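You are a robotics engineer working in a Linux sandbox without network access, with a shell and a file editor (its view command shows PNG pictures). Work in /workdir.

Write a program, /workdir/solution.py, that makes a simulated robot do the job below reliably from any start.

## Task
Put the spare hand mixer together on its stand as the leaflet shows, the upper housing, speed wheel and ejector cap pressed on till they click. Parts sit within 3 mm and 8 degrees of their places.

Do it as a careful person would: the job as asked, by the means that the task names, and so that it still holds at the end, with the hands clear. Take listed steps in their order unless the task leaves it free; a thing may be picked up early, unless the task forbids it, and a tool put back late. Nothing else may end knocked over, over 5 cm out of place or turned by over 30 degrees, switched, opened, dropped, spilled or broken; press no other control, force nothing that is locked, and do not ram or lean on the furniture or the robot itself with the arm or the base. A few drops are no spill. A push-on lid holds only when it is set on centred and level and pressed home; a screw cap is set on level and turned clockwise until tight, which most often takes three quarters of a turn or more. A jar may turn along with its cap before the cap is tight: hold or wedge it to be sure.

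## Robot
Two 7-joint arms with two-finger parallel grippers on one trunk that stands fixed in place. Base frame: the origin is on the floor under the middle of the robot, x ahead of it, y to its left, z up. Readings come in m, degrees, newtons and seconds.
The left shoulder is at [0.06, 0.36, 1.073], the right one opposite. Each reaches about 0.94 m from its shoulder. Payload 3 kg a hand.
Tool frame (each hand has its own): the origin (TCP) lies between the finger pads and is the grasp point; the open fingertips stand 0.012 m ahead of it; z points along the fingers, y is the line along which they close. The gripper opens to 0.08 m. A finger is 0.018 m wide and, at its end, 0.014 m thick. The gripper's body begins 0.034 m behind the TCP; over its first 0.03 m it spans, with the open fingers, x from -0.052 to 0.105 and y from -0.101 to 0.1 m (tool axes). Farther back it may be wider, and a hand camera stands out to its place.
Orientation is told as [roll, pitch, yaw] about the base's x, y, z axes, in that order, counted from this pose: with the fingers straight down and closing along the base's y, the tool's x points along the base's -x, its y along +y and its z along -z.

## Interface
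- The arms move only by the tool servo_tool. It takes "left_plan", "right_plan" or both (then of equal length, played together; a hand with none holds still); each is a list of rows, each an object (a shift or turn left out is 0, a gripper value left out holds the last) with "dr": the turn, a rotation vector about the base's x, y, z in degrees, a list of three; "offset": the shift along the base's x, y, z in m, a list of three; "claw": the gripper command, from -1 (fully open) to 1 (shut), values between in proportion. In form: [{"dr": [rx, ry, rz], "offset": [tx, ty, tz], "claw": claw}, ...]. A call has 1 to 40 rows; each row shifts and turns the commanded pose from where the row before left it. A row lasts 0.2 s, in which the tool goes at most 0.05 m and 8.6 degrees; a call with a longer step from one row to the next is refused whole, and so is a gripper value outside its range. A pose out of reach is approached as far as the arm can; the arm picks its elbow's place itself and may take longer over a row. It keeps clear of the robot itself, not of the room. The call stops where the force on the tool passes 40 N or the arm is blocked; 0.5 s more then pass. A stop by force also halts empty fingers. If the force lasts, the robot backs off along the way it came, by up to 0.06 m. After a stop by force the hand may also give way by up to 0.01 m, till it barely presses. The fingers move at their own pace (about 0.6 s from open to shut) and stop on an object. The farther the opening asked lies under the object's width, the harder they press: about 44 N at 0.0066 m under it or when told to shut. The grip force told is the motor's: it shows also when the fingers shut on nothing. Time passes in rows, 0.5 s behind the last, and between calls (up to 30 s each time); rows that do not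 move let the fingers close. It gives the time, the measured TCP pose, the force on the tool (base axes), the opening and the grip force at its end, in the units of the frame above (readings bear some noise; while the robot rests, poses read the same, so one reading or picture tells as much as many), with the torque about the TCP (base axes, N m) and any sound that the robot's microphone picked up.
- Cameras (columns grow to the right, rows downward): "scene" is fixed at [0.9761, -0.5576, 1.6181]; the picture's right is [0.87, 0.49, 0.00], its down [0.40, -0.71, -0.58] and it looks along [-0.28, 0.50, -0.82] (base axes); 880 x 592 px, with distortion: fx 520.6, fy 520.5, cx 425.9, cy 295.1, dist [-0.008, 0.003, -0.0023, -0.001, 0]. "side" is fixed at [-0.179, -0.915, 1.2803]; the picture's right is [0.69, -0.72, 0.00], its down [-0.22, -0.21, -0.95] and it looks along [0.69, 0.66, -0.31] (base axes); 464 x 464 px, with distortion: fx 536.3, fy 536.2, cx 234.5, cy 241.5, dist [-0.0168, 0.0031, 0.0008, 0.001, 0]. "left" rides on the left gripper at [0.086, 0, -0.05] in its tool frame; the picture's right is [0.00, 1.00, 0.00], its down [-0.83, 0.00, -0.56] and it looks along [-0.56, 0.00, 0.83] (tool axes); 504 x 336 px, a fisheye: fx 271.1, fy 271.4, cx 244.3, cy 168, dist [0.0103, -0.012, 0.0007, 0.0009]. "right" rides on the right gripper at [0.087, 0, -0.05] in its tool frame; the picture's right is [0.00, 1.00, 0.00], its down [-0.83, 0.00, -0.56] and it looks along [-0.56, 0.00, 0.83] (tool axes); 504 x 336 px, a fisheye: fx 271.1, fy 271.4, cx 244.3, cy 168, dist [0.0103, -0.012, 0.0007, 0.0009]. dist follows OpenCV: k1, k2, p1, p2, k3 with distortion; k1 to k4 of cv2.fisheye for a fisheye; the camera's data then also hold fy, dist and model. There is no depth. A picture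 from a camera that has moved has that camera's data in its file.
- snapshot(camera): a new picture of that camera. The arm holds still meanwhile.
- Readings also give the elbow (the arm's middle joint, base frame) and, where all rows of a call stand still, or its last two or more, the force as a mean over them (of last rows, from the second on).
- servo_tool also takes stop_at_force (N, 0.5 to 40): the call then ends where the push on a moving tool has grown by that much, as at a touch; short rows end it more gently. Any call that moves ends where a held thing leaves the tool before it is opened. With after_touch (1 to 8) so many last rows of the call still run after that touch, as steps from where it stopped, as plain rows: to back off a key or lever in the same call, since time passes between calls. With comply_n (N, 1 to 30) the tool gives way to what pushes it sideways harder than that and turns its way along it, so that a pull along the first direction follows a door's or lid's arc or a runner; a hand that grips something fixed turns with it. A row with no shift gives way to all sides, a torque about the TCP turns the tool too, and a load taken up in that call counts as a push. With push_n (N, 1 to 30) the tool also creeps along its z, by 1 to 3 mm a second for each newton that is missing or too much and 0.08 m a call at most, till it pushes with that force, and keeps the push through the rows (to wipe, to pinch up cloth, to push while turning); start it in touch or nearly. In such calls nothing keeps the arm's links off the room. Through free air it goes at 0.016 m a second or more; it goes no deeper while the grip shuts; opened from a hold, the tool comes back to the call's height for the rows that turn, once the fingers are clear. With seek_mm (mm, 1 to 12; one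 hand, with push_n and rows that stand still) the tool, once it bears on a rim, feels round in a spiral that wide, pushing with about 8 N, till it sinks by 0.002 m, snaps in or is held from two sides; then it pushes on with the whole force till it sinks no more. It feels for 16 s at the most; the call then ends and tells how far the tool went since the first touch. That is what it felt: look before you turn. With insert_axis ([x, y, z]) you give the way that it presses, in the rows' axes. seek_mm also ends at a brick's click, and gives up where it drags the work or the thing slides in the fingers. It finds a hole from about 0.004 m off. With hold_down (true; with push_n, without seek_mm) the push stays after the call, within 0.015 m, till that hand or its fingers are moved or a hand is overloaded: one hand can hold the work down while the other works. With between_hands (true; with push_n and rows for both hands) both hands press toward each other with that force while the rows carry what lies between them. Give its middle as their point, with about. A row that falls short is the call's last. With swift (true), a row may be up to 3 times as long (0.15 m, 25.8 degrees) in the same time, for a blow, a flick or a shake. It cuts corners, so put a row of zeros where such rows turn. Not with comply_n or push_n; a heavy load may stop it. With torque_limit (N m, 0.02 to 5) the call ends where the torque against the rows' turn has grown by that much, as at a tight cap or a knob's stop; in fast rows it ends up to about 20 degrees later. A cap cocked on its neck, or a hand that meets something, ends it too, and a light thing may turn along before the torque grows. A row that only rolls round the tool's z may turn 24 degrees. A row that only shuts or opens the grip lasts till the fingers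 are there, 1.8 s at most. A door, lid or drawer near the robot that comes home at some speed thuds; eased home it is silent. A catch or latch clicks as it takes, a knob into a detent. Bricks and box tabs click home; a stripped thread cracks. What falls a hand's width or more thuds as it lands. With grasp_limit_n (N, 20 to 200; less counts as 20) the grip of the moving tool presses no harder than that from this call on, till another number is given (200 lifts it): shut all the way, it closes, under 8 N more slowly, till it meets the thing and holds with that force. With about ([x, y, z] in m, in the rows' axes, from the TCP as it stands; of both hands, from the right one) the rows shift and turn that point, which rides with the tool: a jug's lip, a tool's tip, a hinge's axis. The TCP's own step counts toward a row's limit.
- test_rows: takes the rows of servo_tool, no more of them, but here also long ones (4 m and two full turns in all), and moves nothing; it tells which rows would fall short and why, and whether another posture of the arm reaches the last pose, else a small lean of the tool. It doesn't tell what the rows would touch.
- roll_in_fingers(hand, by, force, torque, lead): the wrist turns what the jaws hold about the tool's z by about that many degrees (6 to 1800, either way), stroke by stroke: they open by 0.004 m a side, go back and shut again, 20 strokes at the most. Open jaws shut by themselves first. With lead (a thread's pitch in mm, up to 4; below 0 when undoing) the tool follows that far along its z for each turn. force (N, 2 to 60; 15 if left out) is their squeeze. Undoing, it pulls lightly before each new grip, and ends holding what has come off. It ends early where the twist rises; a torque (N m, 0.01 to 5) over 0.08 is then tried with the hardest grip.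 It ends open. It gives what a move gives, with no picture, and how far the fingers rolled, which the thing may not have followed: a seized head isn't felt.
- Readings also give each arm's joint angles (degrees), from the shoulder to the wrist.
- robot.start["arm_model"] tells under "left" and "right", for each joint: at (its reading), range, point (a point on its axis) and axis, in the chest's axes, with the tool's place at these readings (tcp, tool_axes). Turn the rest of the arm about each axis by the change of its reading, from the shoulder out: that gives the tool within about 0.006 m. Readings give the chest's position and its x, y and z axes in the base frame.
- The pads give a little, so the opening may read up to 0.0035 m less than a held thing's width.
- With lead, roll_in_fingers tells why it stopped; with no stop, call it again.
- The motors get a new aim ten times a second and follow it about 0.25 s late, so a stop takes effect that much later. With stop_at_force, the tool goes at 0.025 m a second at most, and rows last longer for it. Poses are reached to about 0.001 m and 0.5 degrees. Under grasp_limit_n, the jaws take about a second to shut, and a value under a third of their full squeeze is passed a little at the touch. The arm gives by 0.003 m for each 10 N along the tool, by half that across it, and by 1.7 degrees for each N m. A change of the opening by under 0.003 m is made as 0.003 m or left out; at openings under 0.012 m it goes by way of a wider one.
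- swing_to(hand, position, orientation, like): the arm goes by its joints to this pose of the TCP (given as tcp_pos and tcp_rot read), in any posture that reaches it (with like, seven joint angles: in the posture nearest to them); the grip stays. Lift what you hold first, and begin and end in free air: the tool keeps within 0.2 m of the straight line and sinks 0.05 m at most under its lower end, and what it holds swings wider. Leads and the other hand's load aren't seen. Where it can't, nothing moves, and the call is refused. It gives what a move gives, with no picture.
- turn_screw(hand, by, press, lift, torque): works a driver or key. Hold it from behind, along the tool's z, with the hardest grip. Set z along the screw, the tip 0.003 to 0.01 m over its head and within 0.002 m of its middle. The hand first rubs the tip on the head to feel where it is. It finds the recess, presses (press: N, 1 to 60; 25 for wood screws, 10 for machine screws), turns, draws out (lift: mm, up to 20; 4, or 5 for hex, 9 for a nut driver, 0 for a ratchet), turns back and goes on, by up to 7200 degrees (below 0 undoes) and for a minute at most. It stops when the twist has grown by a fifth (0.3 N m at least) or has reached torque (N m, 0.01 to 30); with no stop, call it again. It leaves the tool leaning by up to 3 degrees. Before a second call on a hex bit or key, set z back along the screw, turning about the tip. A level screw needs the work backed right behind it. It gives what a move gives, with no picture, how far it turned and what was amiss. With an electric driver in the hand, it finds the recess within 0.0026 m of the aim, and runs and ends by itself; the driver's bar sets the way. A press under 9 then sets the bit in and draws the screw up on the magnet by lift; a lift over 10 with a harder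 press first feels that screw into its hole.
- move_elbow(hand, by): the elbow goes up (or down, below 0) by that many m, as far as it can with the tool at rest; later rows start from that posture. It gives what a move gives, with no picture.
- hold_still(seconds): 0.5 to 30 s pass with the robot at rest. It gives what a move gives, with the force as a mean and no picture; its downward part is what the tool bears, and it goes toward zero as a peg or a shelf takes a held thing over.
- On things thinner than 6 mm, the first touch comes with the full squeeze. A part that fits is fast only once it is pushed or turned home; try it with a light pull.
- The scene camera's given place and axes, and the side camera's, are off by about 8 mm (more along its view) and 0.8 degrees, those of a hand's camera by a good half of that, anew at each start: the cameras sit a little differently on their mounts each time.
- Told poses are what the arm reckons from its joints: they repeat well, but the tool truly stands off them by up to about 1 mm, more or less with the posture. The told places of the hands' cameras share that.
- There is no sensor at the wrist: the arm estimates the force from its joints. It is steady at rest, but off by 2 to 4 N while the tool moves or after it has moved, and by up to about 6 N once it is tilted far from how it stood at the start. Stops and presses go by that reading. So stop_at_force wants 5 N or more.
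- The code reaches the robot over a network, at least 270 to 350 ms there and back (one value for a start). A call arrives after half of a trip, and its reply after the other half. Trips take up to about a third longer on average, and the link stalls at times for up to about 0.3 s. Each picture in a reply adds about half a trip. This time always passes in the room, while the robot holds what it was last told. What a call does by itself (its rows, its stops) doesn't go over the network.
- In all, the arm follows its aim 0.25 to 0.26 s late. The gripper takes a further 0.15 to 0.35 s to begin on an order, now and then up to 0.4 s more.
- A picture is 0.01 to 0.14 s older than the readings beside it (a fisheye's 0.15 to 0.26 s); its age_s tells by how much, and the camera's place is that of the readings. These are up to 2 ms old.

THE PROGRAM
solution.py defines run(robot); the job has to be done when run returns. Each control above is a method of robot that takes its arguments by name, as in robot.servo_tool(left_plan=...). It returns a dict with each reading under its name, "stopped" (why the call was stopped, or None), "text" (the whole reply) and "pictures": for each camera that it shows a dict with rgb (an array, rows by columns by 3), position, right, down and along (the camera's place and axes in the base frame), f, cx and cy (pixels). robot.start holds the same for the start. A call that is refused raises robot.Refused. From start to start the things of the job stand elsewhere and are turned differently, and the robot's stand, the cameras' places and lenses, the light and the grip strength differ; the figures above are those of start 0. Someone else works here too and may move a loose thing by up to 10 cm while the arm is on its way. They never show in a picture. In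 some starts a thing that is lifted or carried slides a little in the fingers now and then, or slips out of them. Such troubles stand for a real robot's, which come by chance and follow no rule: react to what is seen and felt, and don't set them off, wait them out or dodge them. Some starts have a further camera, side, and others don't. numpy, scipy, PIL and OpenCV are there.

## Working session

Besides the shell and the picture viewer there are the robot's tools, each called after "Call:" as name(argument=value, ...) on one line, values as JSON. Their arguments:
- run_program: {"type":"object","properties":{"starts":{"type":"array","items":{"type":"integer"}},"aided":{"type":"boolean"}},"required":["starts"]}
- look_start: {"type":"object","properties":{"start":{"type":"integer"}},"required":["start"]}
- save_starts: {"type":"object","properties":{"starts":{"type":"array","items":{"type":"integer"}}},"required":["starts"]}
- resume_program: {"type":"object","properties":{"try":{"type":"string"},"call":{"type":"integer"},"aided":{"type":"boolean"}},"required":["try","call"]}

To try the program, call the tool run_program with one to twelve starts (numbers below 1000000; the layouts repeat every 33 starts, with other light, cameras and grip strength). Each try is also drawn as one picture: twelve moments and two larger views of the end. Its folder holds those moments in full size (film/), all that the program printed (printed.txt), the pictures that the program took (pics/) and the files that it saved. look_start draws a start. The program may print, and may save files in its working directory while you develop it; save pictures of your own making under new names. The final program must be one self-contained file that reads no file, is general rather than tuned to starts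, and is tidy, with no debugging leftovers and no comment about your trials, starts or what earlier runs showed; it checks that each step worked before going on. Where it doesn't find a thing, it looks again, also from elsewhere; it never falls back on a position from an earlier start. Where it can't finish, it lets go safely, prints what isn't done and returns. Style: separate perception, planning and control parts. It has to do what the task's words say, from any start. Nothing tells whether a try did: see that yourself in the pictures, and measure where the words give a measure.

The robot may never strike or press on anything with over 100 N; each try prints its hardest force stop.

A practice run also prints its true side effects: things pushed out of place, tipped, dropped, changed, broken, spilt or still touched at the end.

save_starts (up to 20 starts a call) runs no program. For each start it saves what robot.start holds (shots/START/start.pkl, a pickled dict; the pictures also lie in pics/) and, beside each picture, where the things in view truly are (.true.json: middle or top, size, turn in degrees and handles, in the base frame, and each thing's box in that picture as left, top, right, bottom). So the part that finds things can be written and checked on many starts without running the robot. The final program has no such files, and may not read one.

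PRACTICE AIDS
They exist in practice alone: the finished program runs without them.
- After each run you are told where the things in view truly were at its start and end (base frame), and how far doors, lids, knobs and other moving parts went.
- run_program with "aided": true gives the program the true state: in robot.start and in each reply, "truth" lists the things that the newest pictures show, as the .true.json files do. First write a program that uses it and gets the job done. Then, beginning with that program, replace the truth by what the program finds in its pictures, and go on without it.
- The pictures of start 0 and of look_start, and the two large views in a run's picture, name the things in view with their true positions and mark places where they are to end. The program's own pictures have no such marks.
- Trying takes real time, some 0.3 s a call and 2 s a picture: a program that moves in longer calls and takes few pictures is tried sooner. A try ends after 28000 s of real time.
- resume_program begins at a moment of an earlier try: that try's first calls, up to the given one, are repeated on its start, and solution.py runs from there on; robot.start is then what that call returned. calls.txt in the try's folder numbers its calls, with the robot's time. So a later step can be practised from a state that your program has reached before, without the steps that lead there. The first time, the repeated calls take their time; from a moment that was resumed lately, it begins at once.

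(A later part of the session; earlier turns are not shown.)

```bash
cd /workdir; cat src/g_bench.py
```

```text
class Bench:
    """What is known about the things on the table."""

    SURE = 0.4      # the likeness from which a thing counts as seen

    def __init__(self):
        self.level = TABLE_HEIGHT
        self.bodies = []
        self.missing = []       # parts that have to be searched for, each where it was last believed to be

    def all(self, kind):
        return [body for body in self.bodies if body.kind is kind]

    def loose(self, kind):
        return [body for body in self.all(kind) if body.carrier is None]

    def goal(self, step):
        return self.all(step.parent)[0].placed() @ step.seat

    def lose(self, body, tools=None):
        """Notes that a part's place is no longer known."""
        if body in self.bodies:
            self.bodies.remove(body)
            self.missing.append(Body(body.kind, body.placed(tools)))

    def discover(self, views, kind):
        """Looks in the views for one more thing of this kind, where such things stand at first."""
        board = self.all(BOARD)[0] if kind in BOARD_WARE else None
        level = self.level + (BOARD_TOP if board else 0)
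        guesses = []
        for view in views:
            if kind is BEATER:
                spots = [spot for spot in apply(board.pose, BOARD_SOCKETS)
                         if all(np.linalg.norm(spot - other.pose[:3, 3]) > 30 for other in self.all(BEATER))]
            else:
                spots = colour_spots(view, kind, level, [body for body in self.bodies if body is not board])
            if board:
                spots = [spot for spot in spots if board.kind.shape.spans(apply(inverse(board.pose), spot))]
            guesses.append(recognise(view, kind, spots[:3], level, self.bodies))
        poses = distinct(kind, [guess.pose @ twin for guess in guesses if guess for twin in kind.look_alikes])
        trials = [self.trial(views, Body(kind, pose, spread=LEANING if kind is BEATER else RESTING)) for pose in poses]
        value, body = max(trials, key=worth, default=(0.0, None))
        self.dbg = [round(t[0], 2) for t in sorted(trials, key=worth)[::-1]]  # DEV
        if value < self.SURE:
            return None
        self.bodies.append(body)
        return body

    def trial(self, views, body):
        """Fits a guessed body to the views; tells how much speaks for it, and the body."""
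        value = match_all(views, body, self.bodies) * body.kind.odds(body.pose)
        return value * (1 if self.bears(body) else 0.6), body

    def bears(self, body):
        """Tells whether the body rests on the table or on something else, rather than floats or sinks in."""
        points = apply(body.pose, body.kind.shape.cloud)
        height = points[:, 2].min() - self.level
        return abs(height) < 3 or height > 0 and KDTree(self.cloud()).query(points)[0].min() < 6.5

    def traces(self, views, kind, centre, reach):
        """The places within reach of the centre where a thing of this kind may be, the likeliest first."""
        low, high = (np.r_[centre[:2] + sign * reach, self.level + z] for sign, z in ((-1, 0), (1, 170)))
        volume = ColourVolume(views, kind.colours[:1], self.bodies, self.level, low, high, 3.0)
        spots = volume.spots(12 if kind is BEATER else max(4, 0.28 * kind.shape.radius))
        return [spot for spot in spots if spot[2] - self.ground(spot, kind.shape.radius) < kind.shape.radius + 20]

    def ground(self, point, reach):
        """The height of the highest thing within reach of the plumb line under a point."""
        cloud = self.cloud()
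        under = (np.linalg.norm(cloud[:, :2] - point[:2], axis=1) < reach) & (cloud[:, 2] < point[2])
        return cloud[under, 2].max(initial=self.level)

    def cloud(self):
        """Points on all things that are not held."""
        return np.concatenate([apply(body.placed(), body.kind.shape.cloud) for body in self.bodies if not body.held])

    def retrieve(self, views, kind, spot, guesses):
        """The best trial of a thing of this kind that lies near the spot in whatever way, or in a guessed pose."""
        shape, reach, random = kind.shape, 1.6 * kind.shape.radius + 8, np.random.default_rng(0)
        volume = ColourVolume(views, kind.colours, self.bodies, self.level, spot - reach, spot + reach, reach / 60 + 0.5)
        poses, level, slack = distinct(kind, volume.poses(shape, spot)), self.ground(spot + 5 * UP, 6), 5 + shape.radius / 4

        def best_of(poses, reach, count):
            bodies = [Body(kind, pose, spread=TUMBLED) for pose in poses]
            bodies.sort(key=lambda body: -converge(views, body, self.bodies, reach) * kind.odds(body.pose))
            return [self.trial(views, Body(kind, pose, spread=TUMBLED))
                    for pose in distinct(kind, [body.pose for body in bodies])[:count]]

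        trials = best_of(guesses, (5, 5, 3), 4) + best_of(poses, (6, 6, 6), 8)
        trials += best_of([pose for rest in kind.ways_to_lie() for pose in swivelled(kind, rest, [spot], level)],
                          (slack, slack, 2), 8)
        for _ in range(3):
            leaders = distinct(kind, [body.pose for _, body in sorted(trials, key=worth, reverse=True)])[:3]
            trials += best_of([varied for pose in leaders for varied in variations(kind, pose, random)], (6, 6, 6), 8)
        value, body = max(trials, key=worth)
        self.dbg = [(round(t[0], 2), round(lean(t[1].pose))) for t in sorted(trials, key=worth)[::-1][:5]];self.trials = trials  # DEV
        body.strayed = True
        if kind.period == 0:
            body.pose = body.pose @ turn(z=np.degrees(np.arctan2(body.pose[2, 1], body.pose[2, 0])))
        self.lay_flat(views, body, level)
        return value, body

    def lay_flat(self, views, body, level):
        """Puts a thing that nearly rests on the level in one of its ways exactly so, if the views agree."""
        kind, found, centre = body.kind, body.pose, body.centre()
        ups = [(rest @ spin)[2, :3] for rest in kind.ways_to_lie() for spin in kind.spins]
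        up = found[:3, :3] @ max(ups, key=lambda up: up @ found[2, :3])
        angle = angle_between(up, UP)
        flat = kind.laid(shift(*centre) @ turn(*unit(np.cross(up, UP)) * angle) @ shift(*-centre) @ found, level)
        if angle < min(18, 300 / kind.shape.radius) and abs(apply(flat, kind.shape.middle)[2] - centre[2]) < 3:
            before, body.pose = match_all(views, body, self.bodies), flat
            if match_all(views, body.believe(RESTING), self.bodies) < before - 0.08:
                body.pose = found
            elif lean(body.pose) < 1:
                body.stand_at(level)

    def calibrate(self, views, anchors):
        """Fits the cameras' mounts, and the table's height, to large things that are seen from several places."""
        unknowns = [*{view.camera: None for view in views}, *anchors]
        for anchor in anchors:
            anchor.believe((20, 20, 10, 0.05, 0.05, 20))
        pads = [(view, finger) for view in views for finger in view.fingers]
        sightings = [(view, anchor) for view in views for anchor in anchors if Edges(view, anchor).in_sight > 0.4]
        solve([Edges(*pad).match(2) for pad in pads]
              + [aligned(view, anchor, self.bodies, 15)[1] for view, anchor in sightings], unknowns, 3)
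        fit(pads + sightings, unknowns, self.bodies, (4, 3, 2, 2, 2))
        level = np.mean([anchor.pose[2, 3] for anchor in anchors])
        if abs(level - self.level) > 2.5:
            self.level = level
        for anchor in anchors:
            anchor.stand_at(self.level).believe((20, 20, 0.05, 0.02, 0.02, 20))
        fit(pads + sightings, unknowns, self.bodies, (2, 2))

    def refind(self, view, body):
        """Finds a resting thing anew near its believed place; it is left as it was if it is not there."""
        believed, kind = body.pose, body.kind
        yaws = np.array([-2, -1, 0, 1, 2]) * np.clip(400 / kind.shape.radius, 4, 15)
        if kind.period == 0 or body.strayed:
            yaws = [0]
        body.believe(LEANING if kind in (BEATER, WHEEL) or lean(believed) > 3 else RESTING)
        results = []
        for twin in kind.look_alikes[:1 if body.strayed else 2]:
            poses = [nudged(believed, [0, 0, 0, 0, 0, yaw]) @ twin for yaw in yaws]
            results.append((best_match(view, body, poses, self.bodies, 6 if body.strayed else 12, 2), body.pose))
        value, body.pose = max(results, key=lambda result: result[0])
        self.dbg = [round(r[0], 2) for r in results]  # DEV
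        if value < (0.3 if body.strayed else self.SURE):
            body.pose = believed
            return False
        if kind.period == 0 and lean(believed) <= 3:
            body.pose = body.pose @ turn(z=heading(inverse(body.pose) @ believed))
        return True

    def refit(self, view, body, spread):
        """Corrects the pose of a thing that is near its believed place, and tells how like it is."""
        believed = body.pose
        if Edges(view, body, self.bodies).in_sight < 0.15:
            return 0.0
        body.believe(spread)
        value = best_match(view, body, [body.resting_pose()], self.bodies, 5)
        self.dbg = [round(value, 2)]  # DEV
        if value < 0.3:
            body.pose = believed
        return value

    def refit_held(self, view, part, spread):
        """Corrects the pose of a part in the fingers, where it can shift and turn about the point between them."""
        tool, others = view.tools[part.carrier], [body for body in self.bodies if body is not part]
        level = Body(None, upright(tool @ turn(z=90), tool[2, 3]) @ turn(z=90))
        results = []
        for slid in (False, True):
            pinch = Body(None, np.eye(4), level, spread)
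            seen = Body(part.kind, inverse(level.pose) @ tool @ part.pose, pinch)
            if slid:
                solve([aligned(view, seen, others, 5)[1]], [pinch])
            fit([(view, seen)], [pinch], others)
            surprise = np.sum((difference(pinch.pose, np.eye(4)) / spread) ** 2)
            results.append((likeness([view], seen, others) - 0.04 * slid - 0.015 * surprise, seen))
        value, seen = max(results, key=lambda result: result[0])
        self.dbg = [round(value, 2), difference(seen.carrier.pose, np.eye(4))]  # DEV
        if value >= 0.25:
            part.pose = inverse(tool) @ seen.placed()
```

```bash
cd /workdir; cat src/h_plan.py
```

```text
# ======================================================================================
# Planning
# ======================================================================================


class Step(NamedTuple):
    """One part's place in the assembly."""
    kind: Kind
    parent: Kind
    place: tuple            # of its origin on the parent
    entry: float            # the height over the seat at which it meets its pocket, pin or lip
    fall: float = 0.0       # how far over the seat it may be let go, where the fingers cannot follow it
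    clicks: bool = False

    @property
    def seat(self):
        return shift(*self.place)

    def holds(self, pose):
        """Tells whether a pose on the parent is this seat, as nearly as a picture can show."""
        far, angle = self.kind.offset(pose, self.seat)
        if self.kind is BEATER:
            return distance(pose, self.seat) < 5 and lean(pose) < 6
        return far < 3.2 and angle < max(5, 200 / self.kind.shape.radius)


STEPS = [
    Step(LOWER, STAND, (-16, 0, 20), 8.0),
    Step(MOTOR, LOWER, (0, 0, 4), 10.7, fall=7),
    Step(WHEEL, LOWER, (-50, 17.5, 6), 10.8, fall=6),
    Step(WHEEL, LOWER, (-50, -17.5, 6), 10.8, fall=6),
    Step(BRUSH, LOWER, (33.5, 19.5, 4), 10.7, fall=7),
    Step(BRUSH, LOWER, (33.5, -19.5, 4), 10.7, fall=7),
    Step(SWITCH, LOWER, (74, 0, 4), 11.6, fall=7),
    Step(YOKE, LOWER, (-50, 0, 38), 11.6),
    Step(SPRING, YOKE, (0, 0, 8.5), 15.5),
    Step(UPPER, LOWER, (0, 0, 27.6), 6.2, clicks=True),
    Step(CAP, UPPER, (-56, 0, 94), 8.7, clicks=True),
    Step(DIAL, UPPER, (-20, 0, 94), 7.8, clicks=True),
    Step(BEATER, STAND, (102, 28, 20), 25.6),
    Step(BEATER, STAND, (102, -28, 20), 25.6),
]

# What a grasp is good for: to set the part in, to pass it to the other hand, to put it down in a
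# better way, or just to get it away from where it is.
TO_SEAT, TO_PASS, TO_MOVE, TO_FREE = "seat", "pass", "move", "free"


class Grasp(NamedTuple):
    pose: np.ndarray        # of the tool, in the part's frame
    width: float
    cost: float
    use: str = TO_SEAT
    spare: float = 15.0     # how much wider the fingers are on their way to it

    @property
    def approach_opening(self):
        return min(80.0, self.width + self.spare)

    @property
    def release_opening(self):
        return min(80.0, self.width + 8)


def pinches(points, yaws, width, tilts=(0, -8, 8, -15, 15, -22, 22, -30, 30), cost=0.0, use=TO_SEAT, depth=0.0):
    """Grasps of a width at these points, so deep on the pads; the first point and tilt are liked best."""
    return [Grasp(pointing(*point, yaw, tilt) @ shift(z=-depth), width,
                  cost + 0.2 * (point != points[0]) + (tilt - tilts[0]) ** 2 / 500, use)
            for point in points for yaw in yaws for tilt in tilts]


STEM_YAWS = (0, -10, 10, -20, 20)
GRASPS = {
    LOWER: pinches([(-5, -38, 30), (-20, -38, 30), (-5, 38, 30), (-20, 38, 30)], (0, 180), 6.5),
    MOTOR: pinches([(0, 0, 38)], (0, 180), 44),
    WHEEL: pinches([(0, 0, 35.5)], (0,), 13),
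    BRUSH: pinches([(0, 0, 38.5), (-2.5, 0, 38.5), (2.5, 0, 38.5)], (0,), 14)
    + pinches([(0, 0, 38.5)], (90,), 12, cost=0.5),
    SWITCH: pinches([(0, 0, 36), (-2.5, 0, 36), (2.5, 0, 36)], (0,), 26) + pinches([(0, 0, 36)], (90,), 12, cost=0.5),
    YOKE: pinches([(0, 0, 14.5), (0, 0, 16)], (90,), 18),
    SPRING: pinches([(0, 0, 17)], (0,), 13),
    UPPER: pinches([(5, 0, 86), (-10, 0, 86), (25, 0, 86)], (180,), 26) + pinches([(5, 0, 86)], (0,), 26, cost=2),
    CAP: pinches([(0, 0, 15), (0, 0, 16.5)], (0,), 17.8),
    DIAL: pinches([(0, 0, 14.5), (0, 0, 16)], (0,), 21),
    BEATER: pinches([(0, 0, 112)], (0,), 45, (50, 42, 58, 70, 80, 90), use=TO_PASS)
    + pinches([(0, 0, 108)], (45,), 33, (70, 58, 80, 90), cost=6, use=TO_PASS, depth=13)
    + pinches([(0, 0, 50)], STEM_YAWS, 6, (-90, -85))
    + pinches([(0, 0, 50), (0, 0, 58)], STEM_YAWS, 6, (-90, -85), cost=3, depth=5),
}

# Where each part can be pinched, however it lies: points between two faces, the line's yaw and the width.
PINCH_SITES = {
    LOWER: [([(x, y, 26) for x in (-5, -25, 20) for y in (-38, 38)], 0, 6.5)],
    MOTOR: [([(0, 0, 20), (0, 0, 30)], 0, 44), ([(0, -14, 5), (0, 14, 5)], 90, 26)],
    WHEEL: [([(0, 0, 27)], 0, 13), ([(0, 0, 16)], 0, 28.8), ([(0, 0, 38), (0, 0, 4)], 0, 8)],
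    BRUSH: [([(0, 0, z) for z in (26, 18, 31, 8)], yaw, width) for yaw, width in ((0, 14), (90, 12))],
    SWITCH: [([(0, 0, z) for z in (24, 17, 29, 8)], yaw, width) for yaw, width in ((0, 26), (90, 12))],
    YOKE: [([(0, y, 4) for y in (0, -12, 12, -23, 23)], 90, 18), ([(0, 0, 4), (-5, 0, 4), (5, 0, 4)], 0, 56),
           ([(0, 0, 18)], 0, 6.9)],
    SPRING: [([(0, 0, 8), (0, 0, 11), (0, 0, 5)], 0, 13)],
    UPPER: [([(5, 0, 82), (-25, 0, 82), (30, 0, 82)], 0, 26), ([(-56.75, 0, 60), (56, 0, 60)], 90, 25.5)],
    CAP: [([(0, 0, 7.5), (0, 0, 10)], 0, 17.8)],
    DIAL: [([(0, 0, 6), (0, 0, 8)], 0, 21)],
    BEATER: [*(([(0, 0, 60), (0, 0, 42)], yaw, 6) for yaw in range(0, 90, 15)), ([(0, 0, 106)], 0, 45.6),
             *(([(side, side, 106)], 45, 33) for side in (-10.6, 10.6))],
}

# How far off upright a part may be let go without toppling.
STEADY = {WHEEL: 2, BRUSH: 8, SWITCH: 8, SPRING: 24, LOWER: 8, UPPER: 20, MOTOR: 20, YOKE: 24, CAP: 27, DIAL: 33}

ON_PADS = [(x, z, (x * x + z * z) / 25) for x, z in ((0, 2), (0, 6), (-5, 7), (5, 7), (-6.5, 8.3), (6.5, 8.3))]
REGRASP_COST = 25.0


def square_grasps(part):
    """Pinches from all round, on all of the pads, that serve to put the part down in a better way."""
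    grasps, spun = [], np.array([part.placed() @ spin for spin in part.kind.spins])
    for points, yaw, width in PINCH_SITES[part.kind]:
        for point, side, tilt in product(points, (0, 180) if part.kind.period == 360 else (0,), range(0, 360, 8)):
            pose = pointing(*point, yaw + side, tilt)
            if np.any((spun @ pose)[:, 2, 2] < -0.5):
                grasps += [Grasp(pose @ shift(-x, 0, -z), width, 0.5 * (point != points[0]) + cost, TO_MOVE)
                           for x, z, cost in ON_PADS]
    return grasps


def skew_grasps(part):
    """Pinches that do not lie square on the part, to get it out of a corner or from the end of the reach."""
    kind, grasps, back = part.kind, [], inverse(part.placed())
    for yaw, tilt, roll in product(range(0, 360, 15), (0, -15, 15, -30, 30), (0, -10, 10, -20, 20)):
        hand = back @ pointing(0, 0, 0, yaw, tilt) @ turn(x=roll)
        for points, line, width in PINCH_SITES[kind]:
            across = max(abs(hand[:3, 1] @ (spin @ turn(z=line))[:3, 1]) for spin in kind.spins)
            skew = np.degrees(np.arccos(min(across, 1)))
            for point, (x, z, cost) in product(points if skew < 42 else (), ON_PADS[1:4]):
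                hand[:3, 3] = point
                pose = hand @ shift(-x, 0, -z)
                cloud = apply(inverse(pose), kind.shape.cloud)
                between = cloud[(np.abs(cloud[:, 0]) < 9) & (np.abs(cloud[:, 2] - 3) < 9) & (np.abs(cloud[:, 1]) < width + 8), 1]
                if len(between) and abs(between.max() + between.min()) < 6 and np.ptp(between) < 70:
                    grasps.append(Grasp(pose, max(width, np.ptp(between)), cost + 4 + skew / 2, TO_FREE))
    return grasps


def hand_boxes(opening, width=None):
    """The low and high corners of boxes round the hand; with a width, the fingers' way to it is included."""
    inner, outer = (opening if width is None else width) / 2, opening / 2
    finger = np.array([[[-9, inner, -6], [9, outer + 14, 12.5]], [[-9.5, inner + 8, -15], [9.5, outer + 19, -6]],
                       [[-10, inner + 9, -25], [10, outer + 23, -15]], [[-11, inner + 11, -34], [11, outer + 27, -25]]])
    body = [[[-32, -102, -110], [32, 102, -34]], [[-53, -30, -90], [-32, 30, -44]], [[32, -25, -100], [96, 25, -48]],
            [[96, -25, -100], [106, 25, -56]], [[-50, -50, -260], [50, 50, -110]]]
    return np.concatenate([finger, np.sort(finger * [1, -1, 1], axis=1), body])


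def load_box(kind, pose):
    """A box round a part that has this pose in the hand."""
    points = apply(pose, kind.shape.cloud)
    return np.array([[points.min(axis=0), points.max(axis=0)]])


def hand_body(tool, opening):
    """A hand as an obstacle for the other."""
    shape = Shape(2.5)
    for low, high in hand_boxes(opening):
        shape.box(*(high - low)[:2], low[2], high[2], shift(*(high + low)[:2] / 2))
    return Body(Kind("hand", shape, []), tool)


def gap(tool, boxes, body, horizon=20.0):
    """The distance from the boxes to the body, up to the horizon; below 0 where they cut into it."""
    shape, local, least = body.kind.shape, inverse(tool) @ body.placed(), horizon
    middle = apply(local, shape.middle)
    near = np.linalg.norm(middle - np.clip(middle, boxes[:, 0], boxes[:, 1]), axis=1) < shape.radius + horizon
    points = local[:3, :3] @ shape.cloud.T + local[:3, 3:] if near.any() else None
    for low, high in boxes[near]:
        close = points[:, (points[2] > low[2] - least - 20) & (points[2] < high[2] + max(least, 0))]
        outside = np.maximum(low[:, None] - close, close - high[:, None])
        distances = np.linalg.norm(np.maximum(outside, 0), axis=0) + np.minimum(outside.max(axis=0), 0)
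        least = distances.min(initial=least)
    return least


def lowest(tool, boxes):
    """The height of each box's lowest corner."""
    return tool[2, 3] + (boxes * tool[2, :3]).min(axis=1).sum(axis=1)


def too_low(tool, boxes, level):
    """How far the hand has to rise for its fingers, and with more room its body, to be clear of the level."""
    heights = lowest(tool, boxes) - level
    return max(0.8 - heights.min(), 6 - heights[8:].min())


def crowding(tool, boxes, bodies, room):
    """The cost of having less than so much room round the boxes; infinite where they would touch."""
    cost = 0.0
    for body in bodies:
        free = gap(tool, boxes, body, room)
        if free < 0.3:
            return np.inf
        cost += 4 * (1 - free / room) ** 2
    return cost


def next_probe(probes):
    """Where a hole most likely is, from rows of x, y and the height at which the part stopped there."""
    probes = np.array(probes)
    grid = np.mgrid[-6:6.1:0.5, -6:6.1:0.5].reshape(2, -1).T
    far = np.linalg.norm(grid[:, None] - probes[:, :2], axis=2)
    misfits = []
    for chamfer in (0.0, 3.0):
        rim = probes[:, 2] - np.minimum(far, chamfer)
        misfits.append(2 * np.log1p((rim - np.median(rim, axis=1, keepdims=True)) ** 2 / 0.2).sum(axis=1))
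    cost = np.minimum(*misfits) + np.sum(grid ** 2, axis=1) / 4
    return grid[np.argmin(np.where(far.min(axis=1) > 1.2, cost, np.inf))]


class Linkage:
    """An arm's joints, to tell in what posture and how easily it reaches a pose."""

    EASY = np.array([0.0, 35, 0, 95, 0, 50, -45])
    STRAIGHT_ELBOW = 36.0

    def __init__(self, model, chest):
        self.at, self.limits = np.array(model["at"], float), np.array(model["range"], float)
        self.limits[3, 0] = self.STRAIGHT_ELBOW
        self.points, self.axes = apply(chest, 1000 * np.array(model["point"])), unit(model["axis"]) @ chest[:3, :3].T
        self.tool = shift(*apply(chest, 1000 * np.array(model["tcp"])))
        self.tool[:3, :3] = Rotation.from_matrix(chest[:3, :3] @ np.transpose(model["tool_axes"])).as_matrix()

    def forward(self, joints):
        """The tool's poses, and the joints' points and axes, for rows of joint angles."""
        poses, points, axes = np.tile(np.eye(4), (len(joints), 1, 1)), [], []
        for point, axis, change in zip(self.points, self.axes, (joints - self.at).T):
            points.append(poses[:, :3, :3] @ point + poses[:, :3, 3])
            axes.append(poses[:, :3, :3] @ axis)
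            poses[:, :3, :3] = poses[:, :3, :3] @ Rotation.from_rotvec(np.outer(change, axis), degrees=True).as_matrix()
            poses[:, :3, 3] = points[-1] - poses[:, :3, :3] @ point
        return poses @ self.tool, np.stack(points, axis=1), np.stack(axes, axis=1)

    def solve(self, goals):
        """Joint angles for these poses, and a cost of the strain in each that is infinite out of reach."""
        goals = np.array(goals)
        joints = np.tile(self.EASY, (len(goals), 1))
        joints[:, 0] = np.degrees(np.arctan2(*(goals[:, :2, 3] - self.points[0, :2]).T[::-1]))
        twist = self.forward(joints)[0][:, :3, :3].transpose(0, 2, 1) @ goals[:, :3, :3]
        joints[:, 6] += np.degrees(np.arctan2(twist[:, 1, 0] - twist[:, 0, 1], twist[:, 0, 0] + twist[:, 1, 1]))
        for _ in range(30):
            poses, points, axes = self.forward(joints)
            twist = Rotation.from_matrix(goals[:, :3, :3] @ poses[:, :3, :3].transpose(0, 2, 1)).as_rotvec()
            error = np.c_[goals[:, :3, 3] - poses[:, :3, 3], 200 * twist]
            slopes = np.concatenate([np.cross(axes, poses[:, None, :3, 3] - points), 200 * axes], axis=2)
            normal = slopes.transpose(0, 2, 1) @ slopes + 200 * np.eye(6)
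            step = np.degrees(slopes @ np.linalg.solve(normal, error[..., None]))[..., 0]
            joints += step * np.minimum(1, 15 / np.abs(step).max(axis=1, keepdims=True).clip(1e-9))
            joints[:, :6] = np.clip(joints[:, :6], *self.limits[:6].T)
        joints[:, 6] = wrap(joints[:, 6] - self.limits[6].mean()) + self.limits[6].mean()
        margins = np.minimum(joints - self.limits[:, 0], self.limits[:, 1] - joints)
        strain = 10 * np.sum(np.maximum(0, 1 - margins / [35, 25, 35, 35, 35, 40, 60]) ** 2, axis=1)
        reached = (np.linalg.norm(error, axis=1) < 1) & np.all(margins > [10, 8, 10, 10, 10, 10, 20], axis=1)
        return joints, np.where(reached, strain, np.inf)


class Choice(NamedTuple):
    """A tool pose at which to take or to leave a part."""
    cost: float
    tool: np.ndarray = None
    grasp: Grasp = None
    fall: float = 0.0

    def dearer(self, cost):
        return self._replace(cost=self.cost + cost)


def cheapest(choices, appraise, slack=0.0, most=np.inf):
    """The best of the choices after an appraisal that can only add to their costs.

    The search ends when nothing better by the slack is left, or when the most choices have passed.
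    """
    passed = [Choice(np.inf)]
    for choice in sorted(choices, key=lambda c: c.cost):
        if choice.cost + slack >= passed[0].cost or len(passed) > most:
            break
        choice = appraise(choice)
        if choice.cost < np.inf:
            passed = sorted([*passed, choice], key=lambda c: c.cost)
    return passed[0]


def stances(kind, grasp):
    """The ways to put a part down with this grasp, at the origin of a bare table; upright ones cost least."""
    def lowered(pose, cost):
        tool = shift(*-apply(pose, kind.shape.middle)[:2], -np.min(kind.shape.cloud @ pose[2, :3])) @ pose @ grasp.pose
        fall = max(0.0, too_low(tool, boxes, 0) + 0.5)
        return Choice(cost + fall + 4 * (1 + tool[2, 2]), shift(z=fall) @ tool, grasp, fall)

    line, boxes, choices = unit(grasp.pose[:3, 1] * [1, 1, 0]), hand_boxes(grasp.release_opening), []
    for rest in {sign * rest for rest in kind.rests for sign in (-1, 1)}:
        steady = 15 if rest else STEADY[kind]
        for share in np.linspace(-1, 1, 7):
            choice = lowered(turn(*line * (rest + share * steady)), abs(rest) / 4 + 4 * share ** 2)
            if choice.tool[2, 2] < -0.5 and choice.fall <= min(steady / 3, 5):
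                choices.append(choice)
    anyhow = FINGERS_DOWN @ inverse(grasp.pose)
    anyhow[:3, 3] = 0
    return sorted([*choices, lowered(anyhow, 40)], key=lambda choice: choice.cost)


class Planner:
    """Chooses grasps, postures and ways for one arm."""

    HOVER = 45.0    # how far behind a grasp the hand stops to look

    def __init__(self, bench, linkage):
        self.bench, self.linkage = bench, linkage

    def others(self, *parts):
        return [body for body in self.bench.bodies if body not in parts and not body.held]

    def reachable(self, choices):
        """The choices that the arm reaches with its hand and wrist clear, the strain added to their costs."""
        level = self.bench.level
        choices = [choice for choice in choices if choice.tool[2, 2] < 0.15
                   and too_low(choice.tool, hand_boxes(choice.grasp.width if choice.grasp else 30), level) < 0]
        if not choices:
            return []
        joints, strains = self.linkage.solve([choice.tool for choice in choices])
        wrists = self.linkage.forward(joints)[1][:, 5]
        room = np.minimum(KDTree(self.bench.cloud()[::4]).query(wrists, distance_upper_bound=100)[0],
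                          wrists[:, 2] - level)
        return [choice.dearer(strain) for choice, strain, free in zip(choices, strains, room)
                if strain < np.inf and free > 70]

    def appraise_taking(self, part, choice):
        """Adds the cost of the crowding, with the fingers as far open as there is room for."""
        def crowded(option):
            opening, width = option.grasp.approach_opening, option.grasp.width
            boxes, others = hand_boxes(opening, width), self.others(part)
            if (too_low(option.tool, boxes, self.bench.level) > 0 or gap(option.tool, hand_boxes(opening), part, 1) < 0
                    or option.grasp.use in (TO_MOVE, TO_FREE) and gap(option.tool, hand_boxes(width + 4), part, 1) < 0):
                return Choice(np.inf)
            cost = crowding(option.tool, boxes, others, 12)
            if cost < np.inf:
                cost += crowding(option.tool @ shift(z=-self.HOVER), boxes, others, 6)
            return option.dearer(cost)

        return cheapest([choice, choice._replace(grasp=choice.grasp._replace(spare=8.0)).dearer(5)], crowded)

    def take(self, part, grasps, sequel):
        """The best tool pose to take the part; sequel tells the cost of going on with a grasp."""
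        def appraise(choice):
            cost = sequel(choice.grasp)
            return self.appraise_taking(part, choice.dearer(cost)) if cost < np.inf else Choice(np.inf)

        choices, spun = [], [part.placed() @ spin for spin in part.kind.spins]
        for grasp in grasps:
            for tool in (pose @ grasp.pose for pose in spun[:1 if grasp.use == TO_FREE else None]):
                if grasp.use in (TO_SEAT, TO_PASS):
                    choices.append(Choice(grasp.cost, tool, grasp))
                elif tool[2, 2] < -0.5 and abs(tool[2, 1]) < 0.6:
                    choices.append(Choice(REGRASP_COST + grasp.cost + 4 * (1 + tool[2, 2]) + 8 * abs(tool[2, 1]), tool, grasp))
        return cheapest(self.reachable(choices), appraise, 0.5)

    def leavings(self, step, grasps):
        """The tool poses at which the arm can set the step's part in with these grasps."""
        spun = [self.bench.goal(step) @ spin for spin in step.kind.spins]
        return self.reachable(Choice(0.0, pose @ grasp.pose, grasp) for grasp in grasps for pose in spun)

    def leave(self, step, leavings):
        """The best of the leavings, each at the best height to let go."""
        others = self.others(*self.bench.loose(step.kind))

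        def crowded(choice):
            boxes = hand_boxes(choice.grasp.release_opening, choice.grasp.width)
            return choice.dearer(crowding(shift(z=choice.fall) @ choice.tool, boxes, others, 4))

        falls = np.linspace(0, step.fall, int(np.ceil(step.fall / 1.5)) + 1)
        return cheapest([choice._replace(fall=fall).dearer(0.5 * fall) for choice in leavings for fall in falls], crowded)

    def sequel(self, step):
        """A function that tells what it costs to go on with the step once a grasp is made."""
        leavings, known = self.leavings(step, [grasp for grasp in GRASPS[step.kind] if grasp.use == TO_SEAT]), {}

        def appraise(grasp):
            if grasp.use in (TO_MOVE, TO_FREE):
                return stances(step.kind, grasp)[0].cost
            if grasp.use == TO_PASS:
                return np.inf if leavings else 0.0
            return self.leave(step, [choice for choice in leavings if choice.grasp is grasp]).cost

        def cost(grasp):
            key = grasp.use, grasp.pose.tobytes()
            if key not in known:
                known[key] = appraise(grasp)
            return known[key]

        return cost

    def put_down(self, part, grasp, near, outlook):
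        """The best tool pose to put a held part on the table; outlook tells what it costs to take it up from there."""
        grasp, level = grasp._replace(pose=inverse(part.pose)), self.bench.level
        spots = np.mgrid[WORK_AREA[0, 0] + 75:790:25, WORK_AREA[0, 1] + 150:WORK_AREA[1, 1] - 130:25].reshape(2, -1).T
        room = KDTree(self.bench.cloud()[::4, :2]).query(spots)[0]
        costs = np.linalg.norm(spots - near[:2], axis=1) / 80 + np.abs(spots[:, 0] - 660) / 40 + 400 / (room + 1)
        places = []
        for index in np.argsort(costs):
            if len(places) < 12 and all(np.linalg.norm(spots[index] - spots[other]) > 60 for other in places):
                places.append(index)
        ways = [way.dearer(6 * rank) for rank, way in enumerate(stances(part.kind, grasp)[:3])]
        choices = [way._replace(tool=shift(*spots[index], level) @ turn(z=yaw) @ way.tool).dearer(costs[index])
                   for index in places for yaw in range(0, 360, 30) for way in ways]
        boxes = np.concatenate([hand_boxes(grasp.release_opening, grasp.width), load_box(part.kind, part.pose)])

        def appraise(choice):
            ghost = Body(part.kind, choice.tool @ part.pose)
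            if apply(ghost.pose, part.kind.shape.cloud)[:, 0].min() < WORK_AREA[0, 0] + 25:
                return Choice(np.inf)
            cost = sum(crowding(choice.tool @ shift(z=-back), boxes, self.others(), 25) for back in (0, self.HOVER))
            return choice.dearer(cost + min(outlook(ghost), 100)) if cost < np.inf else Choice(np.inf)

        return cheapest(self.reachable(choices), appraise, 12, 16)

    def viewpoint(self, target, far, avoid=()):
        """A tool pose from which the camera looks down on the target past the fingers, from about so far."""
        choices = []
        for factor, yaw, tilt in product((1, 1.25, 1.6), range(-90, 91, 30), (0, -15, 15)):
            tool = pointing(*target, yaw, tilt) @ shift(0.5 * factor * far - 86, 0, 50 - 0.866 * factor * far)
            if all(angle_between(tool[:3, 0], other[:3, 0]) > 45 for other in avoid):
                choices.append(Choice(4 * (factor - 1) + abs(yaw) / 60 + abs(tilt) / 30, tool))
        choices = [choice for choice in choices if too_low(choice.tool, hand_boxes(30), self.bench.level + 55) < 0]
        return cheapest(self.reachable(choices),
                        lambda choice: choice.dearer(3 * crowding(choice.tool, hand_boxes(30), self.others(), 25))).tool

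    def route(self, joints, start, goal, boxes, floor):
        """Poses from start to goal: up, across as low as is clear and over the floor, and down."""
        aim = self.linkage.solve([goal])[0][0]
        count = int(max(distance(start, goal) / 20, np.abs(aim - joints).max() / 4)) + 3
        shares = (1 - np.cos(np.linspace(0, np.pi, count))) / 2
        across = self.linkage.forward(joints + np.outer(shares, aim - joints))[0]
        first, last = (np.r_[0, 0, 0, difference(*pair)[3:]] for pair in ((start, across[0]), (goal, across[-1])))
        across = np.array([nudged(pose, first + share * (last - first)) for pose, share in zip(across, shares)])
        bodies = self.others()
        for height in np.arange(min(start[2, 3], goal[2, 3]), self.bench.level + 330, 12):
            ends = [np.r_[pose[:2, 3], max(pose[2, 3], height)] for pose in (start, goal)]
            across[:, :3, 3] = ends[0] + np.outer(shares, ends[1] - ends[0])
            if (all(lowest(pose, boxes).min() > floor for pose in across)
                    and all(gap(pose, boxes, body, 15) >= 15 for pose in across for body in bodies)):
                break
        return [across[0], *across, across[-1], goal]


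class Strategy:
    """Chooses which hand takes a part and how, with a view to the step that it is for."""

    def __init__(self, bench, planners, step):
        self.bench, self.planners = bench, planners
        self.sequels = {hand: planner.sequel(step) for hand, planner in planners.items()}

    def taking(self, part, tiers=3):
        """The hand and its choice: a grasp that serves the step if there is a good one, else a makeshift."""
        options = []
        for source, good_enough in ((lambda part: GRASPS[part.kind], 30), (square_grasps, 75), (skew_grasps, 0))[:tiers]:
            grasps = source(part)
            options += [(hand, planner.take(part, grasps, self.sequels[hand])) for hand, planner in self.planners.items()]
            best = min(options, key=lambda option: option[1].cost)
            if best[1].cost < good_enough:
                break
        return best

    def outlook(self, ghost):
        """What it costs, over what it must, to take up a part that is let go in this pose and comes to rest."""
        kind = ghost.kind
        rest = min(kind.rests, key=lambda rest: abs(rest - lean(ghost.pose)))
        pose = turn(*unit(np.cross(UP, ghost.pose[:3, 2])) * (rest - lean(ghost.pose))) @ ghost.pose
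        pose[:3, 3] = ghost.pose[:3, 3]
        cost = self.taking(Body(kind, kind.laid(pose, self.bench.level)), 2 if rest else 1)[1].cost
        return cost - REGRASP_COST - 5 if cost > REGRASP_COST + 5 and rest else cost
```

```bash
cd /workdir; cat src/i_control.py
```

```text
# ======================================================================================
# Control
# ======================================================================================


class Setback(Exception):
    """Something did not go as planned; the step is taken up again from what is seen."""


class Failure(Exception):
    """The job cannot go on."""


class Link:
    """The robot's latest readings, and the calls that renew them."""

    def __init__(self, robot):
        self.robot, self.reading = robot, robot.start
        self.clicked = False    # whether a catch has been heard since this was last cleared

    def call(self, control, **arguments):
        try:
            self.reading = getattr(self.robot, control)(**arguments)
        except self.robot.Refused as refusal:
            raise Setback(f"a move was refused: {refusal}") from refusal
        heard = self.reading["text"].partition("heard:")[2].partition("\n")[0]
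        self.clicked |= "snap" in heard or "click" in heard
        return self.reading["stopped"]

    def tool(self, hand):
        pose = shift(*1000 * np.array(self.reading[hand + "_tcp_pos"]))
        pose[:3, :3] = Rotation.from_euler("xyz", self.reading[hand + "_tcp_rot"], degrees=True).as_matrix()
        return pose @ FINGERS_DOWN

    @property
    def tools(self):
        return {hand: self.tool(hand) for hand in ("left", "right")}


class Arm:
    """Moves one hand, and takes pictures with its camera."""

    TOUCH = 7.0     # N
    STILL = {"offset": [0.0, 0.0, 0.0]}

    def __init__(self, link, hand, bench):
        self.link, self.hand, self.bench = link, hand, bench
        start = link.robot.start
        chest = shift(*1000 * np.array(start["chest position"]))
        chest[:3, :3] = np.transpose(start["chest axes"])
        self.planner = Planner(bench, Linkage(start["arm_model"][hand], chest))
        self.camera = Camera(start["pictures"][hand], hand, self.pose)
        self.rest = pointing(430, 430 if hand == "left" else -430, bench.level + 280)
        self.load = self.grasp = None

    @property
    def pose(self):
        return self.link.tool(self.hand)

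    @property
    def opening(self):
        return 1000 * self.link.reading[self.hand + "_gripper_width"]

    @property
    def joints(self):
        return np.array(self.link.reading[self.hand + "_joint angles"])

    def look(self):
        picture = self.link.robot.snapshot(camera=self.hand)["pictures"][self.hand]
        return View(picture, self.camera, self.link.tools, self.opening)

    def servo(self, rows, **options):
        stopped = self.link.call("servo_tool", **{self.hand + "_plan": rows}, **options)
        self.check_load("left the tool" in (stopped or ""))
        return stopped

    def check_load(self, gone=False):
        """Raises a setback if the part is out of the fingers, or hangs in them in another way than before."""
        if self.load and (gone or self.opening < self.grasp.width - max(3.5, 0.3 * self.grasp.width)):
            name = self.load.kind.name
            self.link.call("servo_tool", **{self.hand + "_plan": [{"claw": 1.0}, self.STILL, self.STILL]})
            if self.opening < 2:
                self.bench.lose(self.load, self.link.tools)
                self.load = None
            self.grasp = self.grasp._replace(width=self.opening, use=TO_FREE)
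            raise Setback(f"the {name} has slipped in the fingers" if self.load else f"the {name} has slipped out")

    def follow(self, poses, pace=40.0, opening=None, rest=0, **options):
        """Moves through the poses by at most pace mm a row, from where the tool is; tells why it stopped."""
        rows = []
        for start, end in zip([self.pose, *poses], poses):
            step = difference(end, start)
            count = int(max(np.linalg.norm(step[:3]) / pace, np.linalg.norm(step[3:]) / 7.5)) + 1
            rows += [{"offset": list(step[:3] / count / 1000), "dr": list(step[3:] / count)} for _ in range(count)]
        rows += [self.STILL] * rest
        if opening is not None:
            rows[0]["claw"] = 1 - opening / 40
        for first in range(0, len(rows), 40):
            stopped = self.servo(rows[first:first + 40], **options)
            if stopped:
                return stopped
        return None

    def set_opening(self, opening):
        self.servo([{"claw": 1 - opening / 40}])

    def travel(self, goal, opening=None):
        """Goes to a pose in free air, over whatever stands in between, and comes to rest."""
        boxes = hand_boxes(max(self.opening, opening or 0))
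        if self.load:
            boxes = np.concatenate([boxes, load_box(self.load.kind, self.load.pose)])
        for _ in range(2):
            if np.linalg.norm(difference(goal, self.pose)[[0, 1, 3, 4, 5]]) < 15:
                poses = [goal]
            else:
                far = np.linalg.norm((goal - self.pose)[:2, 3]) > 80 and not self.load
                poses = self.planner.route(self.joints, self.pose, goal, boxes, self.bench.level + (115 if far else 20))
            stopped = self.follow(poses, 35, opening, rest=3)
            if stopped:
                raise Setback(f"the {self.hand} arm was stopped on its way: {stopped}")
            if np.linalg.norm(difference(goal, self.pose)) < 4:
                return
        raise Setback(f"the {self.hand} hand did not get to where it was sent")

    def settle(self, goal, pace=10.0):
        """Goes straight to a pose close by, to within the arm's fineness."""
        for _ in range(3):
            if self.follow([goal], pace, rest=2):
                raise Setback(f"the {self.hand} hand met something")
            if np.linalg.norm(difference(goal, self.pose)) < 0.8:
                break

    def feel(self, goal, pace=2.0, expected=np.inf):
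        """Goes slowly toward a pose until it touches, and tells how far it has left to go.

        The force reading is rough, so a touch that comes sooner than expected has to come twice.
        """
        way, short = unit(goal[:3, 3] - self.pose[:3, 3]), np.inf
        for _ in range(3):
            self.follow([shift(*way * (way @ (goal - self.pose)[:3, 3])) @ self.pose], pace, rest=1,
                        stop_at_force=self.TOUCH)
            before, short = short, way @ (goal - self.pose)[:3, 3]
            if short < expected or short > before - 1.5:
                break
            self.follow([shift(*-3 * way) @ self.pose], rest=1)
        return short

    def lift(self, height, pace=12.0):
        if self.follow([shift(z=height) @ self.pose], pace, rest=3):
            raise Setback(f"the {self.hand} hand was held back")

    def back_away(self, way=45.0):
        self.follow([self.pose @ shift(z=-way)], 12, rest=3)

    def press(self, force):
        """Pushes straight down with this force for a moment."""
        self.servo([self.STILL] * 12, push_n=force, insert_axis=[0, 0, -1])
        self.servo([self.STILL] * 2)

    def take(self, part, grasp, target):
        """Goes in along the fingers and shuts them on the part, which they centre and square."""
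        self.settle(target @ shift(z=-22))
        short = self.feel(target, 4, 2.5)
        trace("at part", short, difference(self.pose, target))  # DEV
        if short > 2.5:
            self.back_away()
            raise Setback(f"the fingers met something over the {part.kind.name}")
        self.set_opening(0)
        found, (less, more) = self.opening, {TO_MOVE: (5, 4), TO_FREE: (80, 6)}.get(grasp.use, (3.3, 2))
        if not max(2, grasp.width - less) < found < grasp.width + more:
            self.set_opening(grasp.approach_opening)
            self.back_away()
            raise Setback(f"the fingers shut to {found:.1f} mm on the {part.kind.name}, not {grasp.width:.1f} mm")
        actual = inverse(self.pose) @ part.placed(self.link.tools)
        ideal = min((inverse(spin @ grasp.pose) for spin in part.kind.spins[:1 if grasp.use == TO_FREE else None]),
                    key=lambda pose: np.linalg.norm(difference(pose, actual)))
        offset = difference(actual @ inverse(ideal), np.eye(4)) * [1, 0, 1, 0, 1, 0]
        part.pose, part.carrier, part.height = nudged(np.eye(4), offset) @ inverse(grasp.pose), self.hand, None
        self.load, self.grasp = part, grasp._replace(width=found)
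        trace("gripped", found, grasp.width, offset)  # DEV

    def release(self):
        """Lets go, and backs away along the fingers."""
        part, self.load = self.load, None
        part.pose, part.carrier = part.placed(self.link.tools), None
        self.set_opening(self.grasp.release_opening)
        self.back_away()

    def park(self):
        if distance(self.pose, self.rest) > 20:
            self.travel(self.rest)
```

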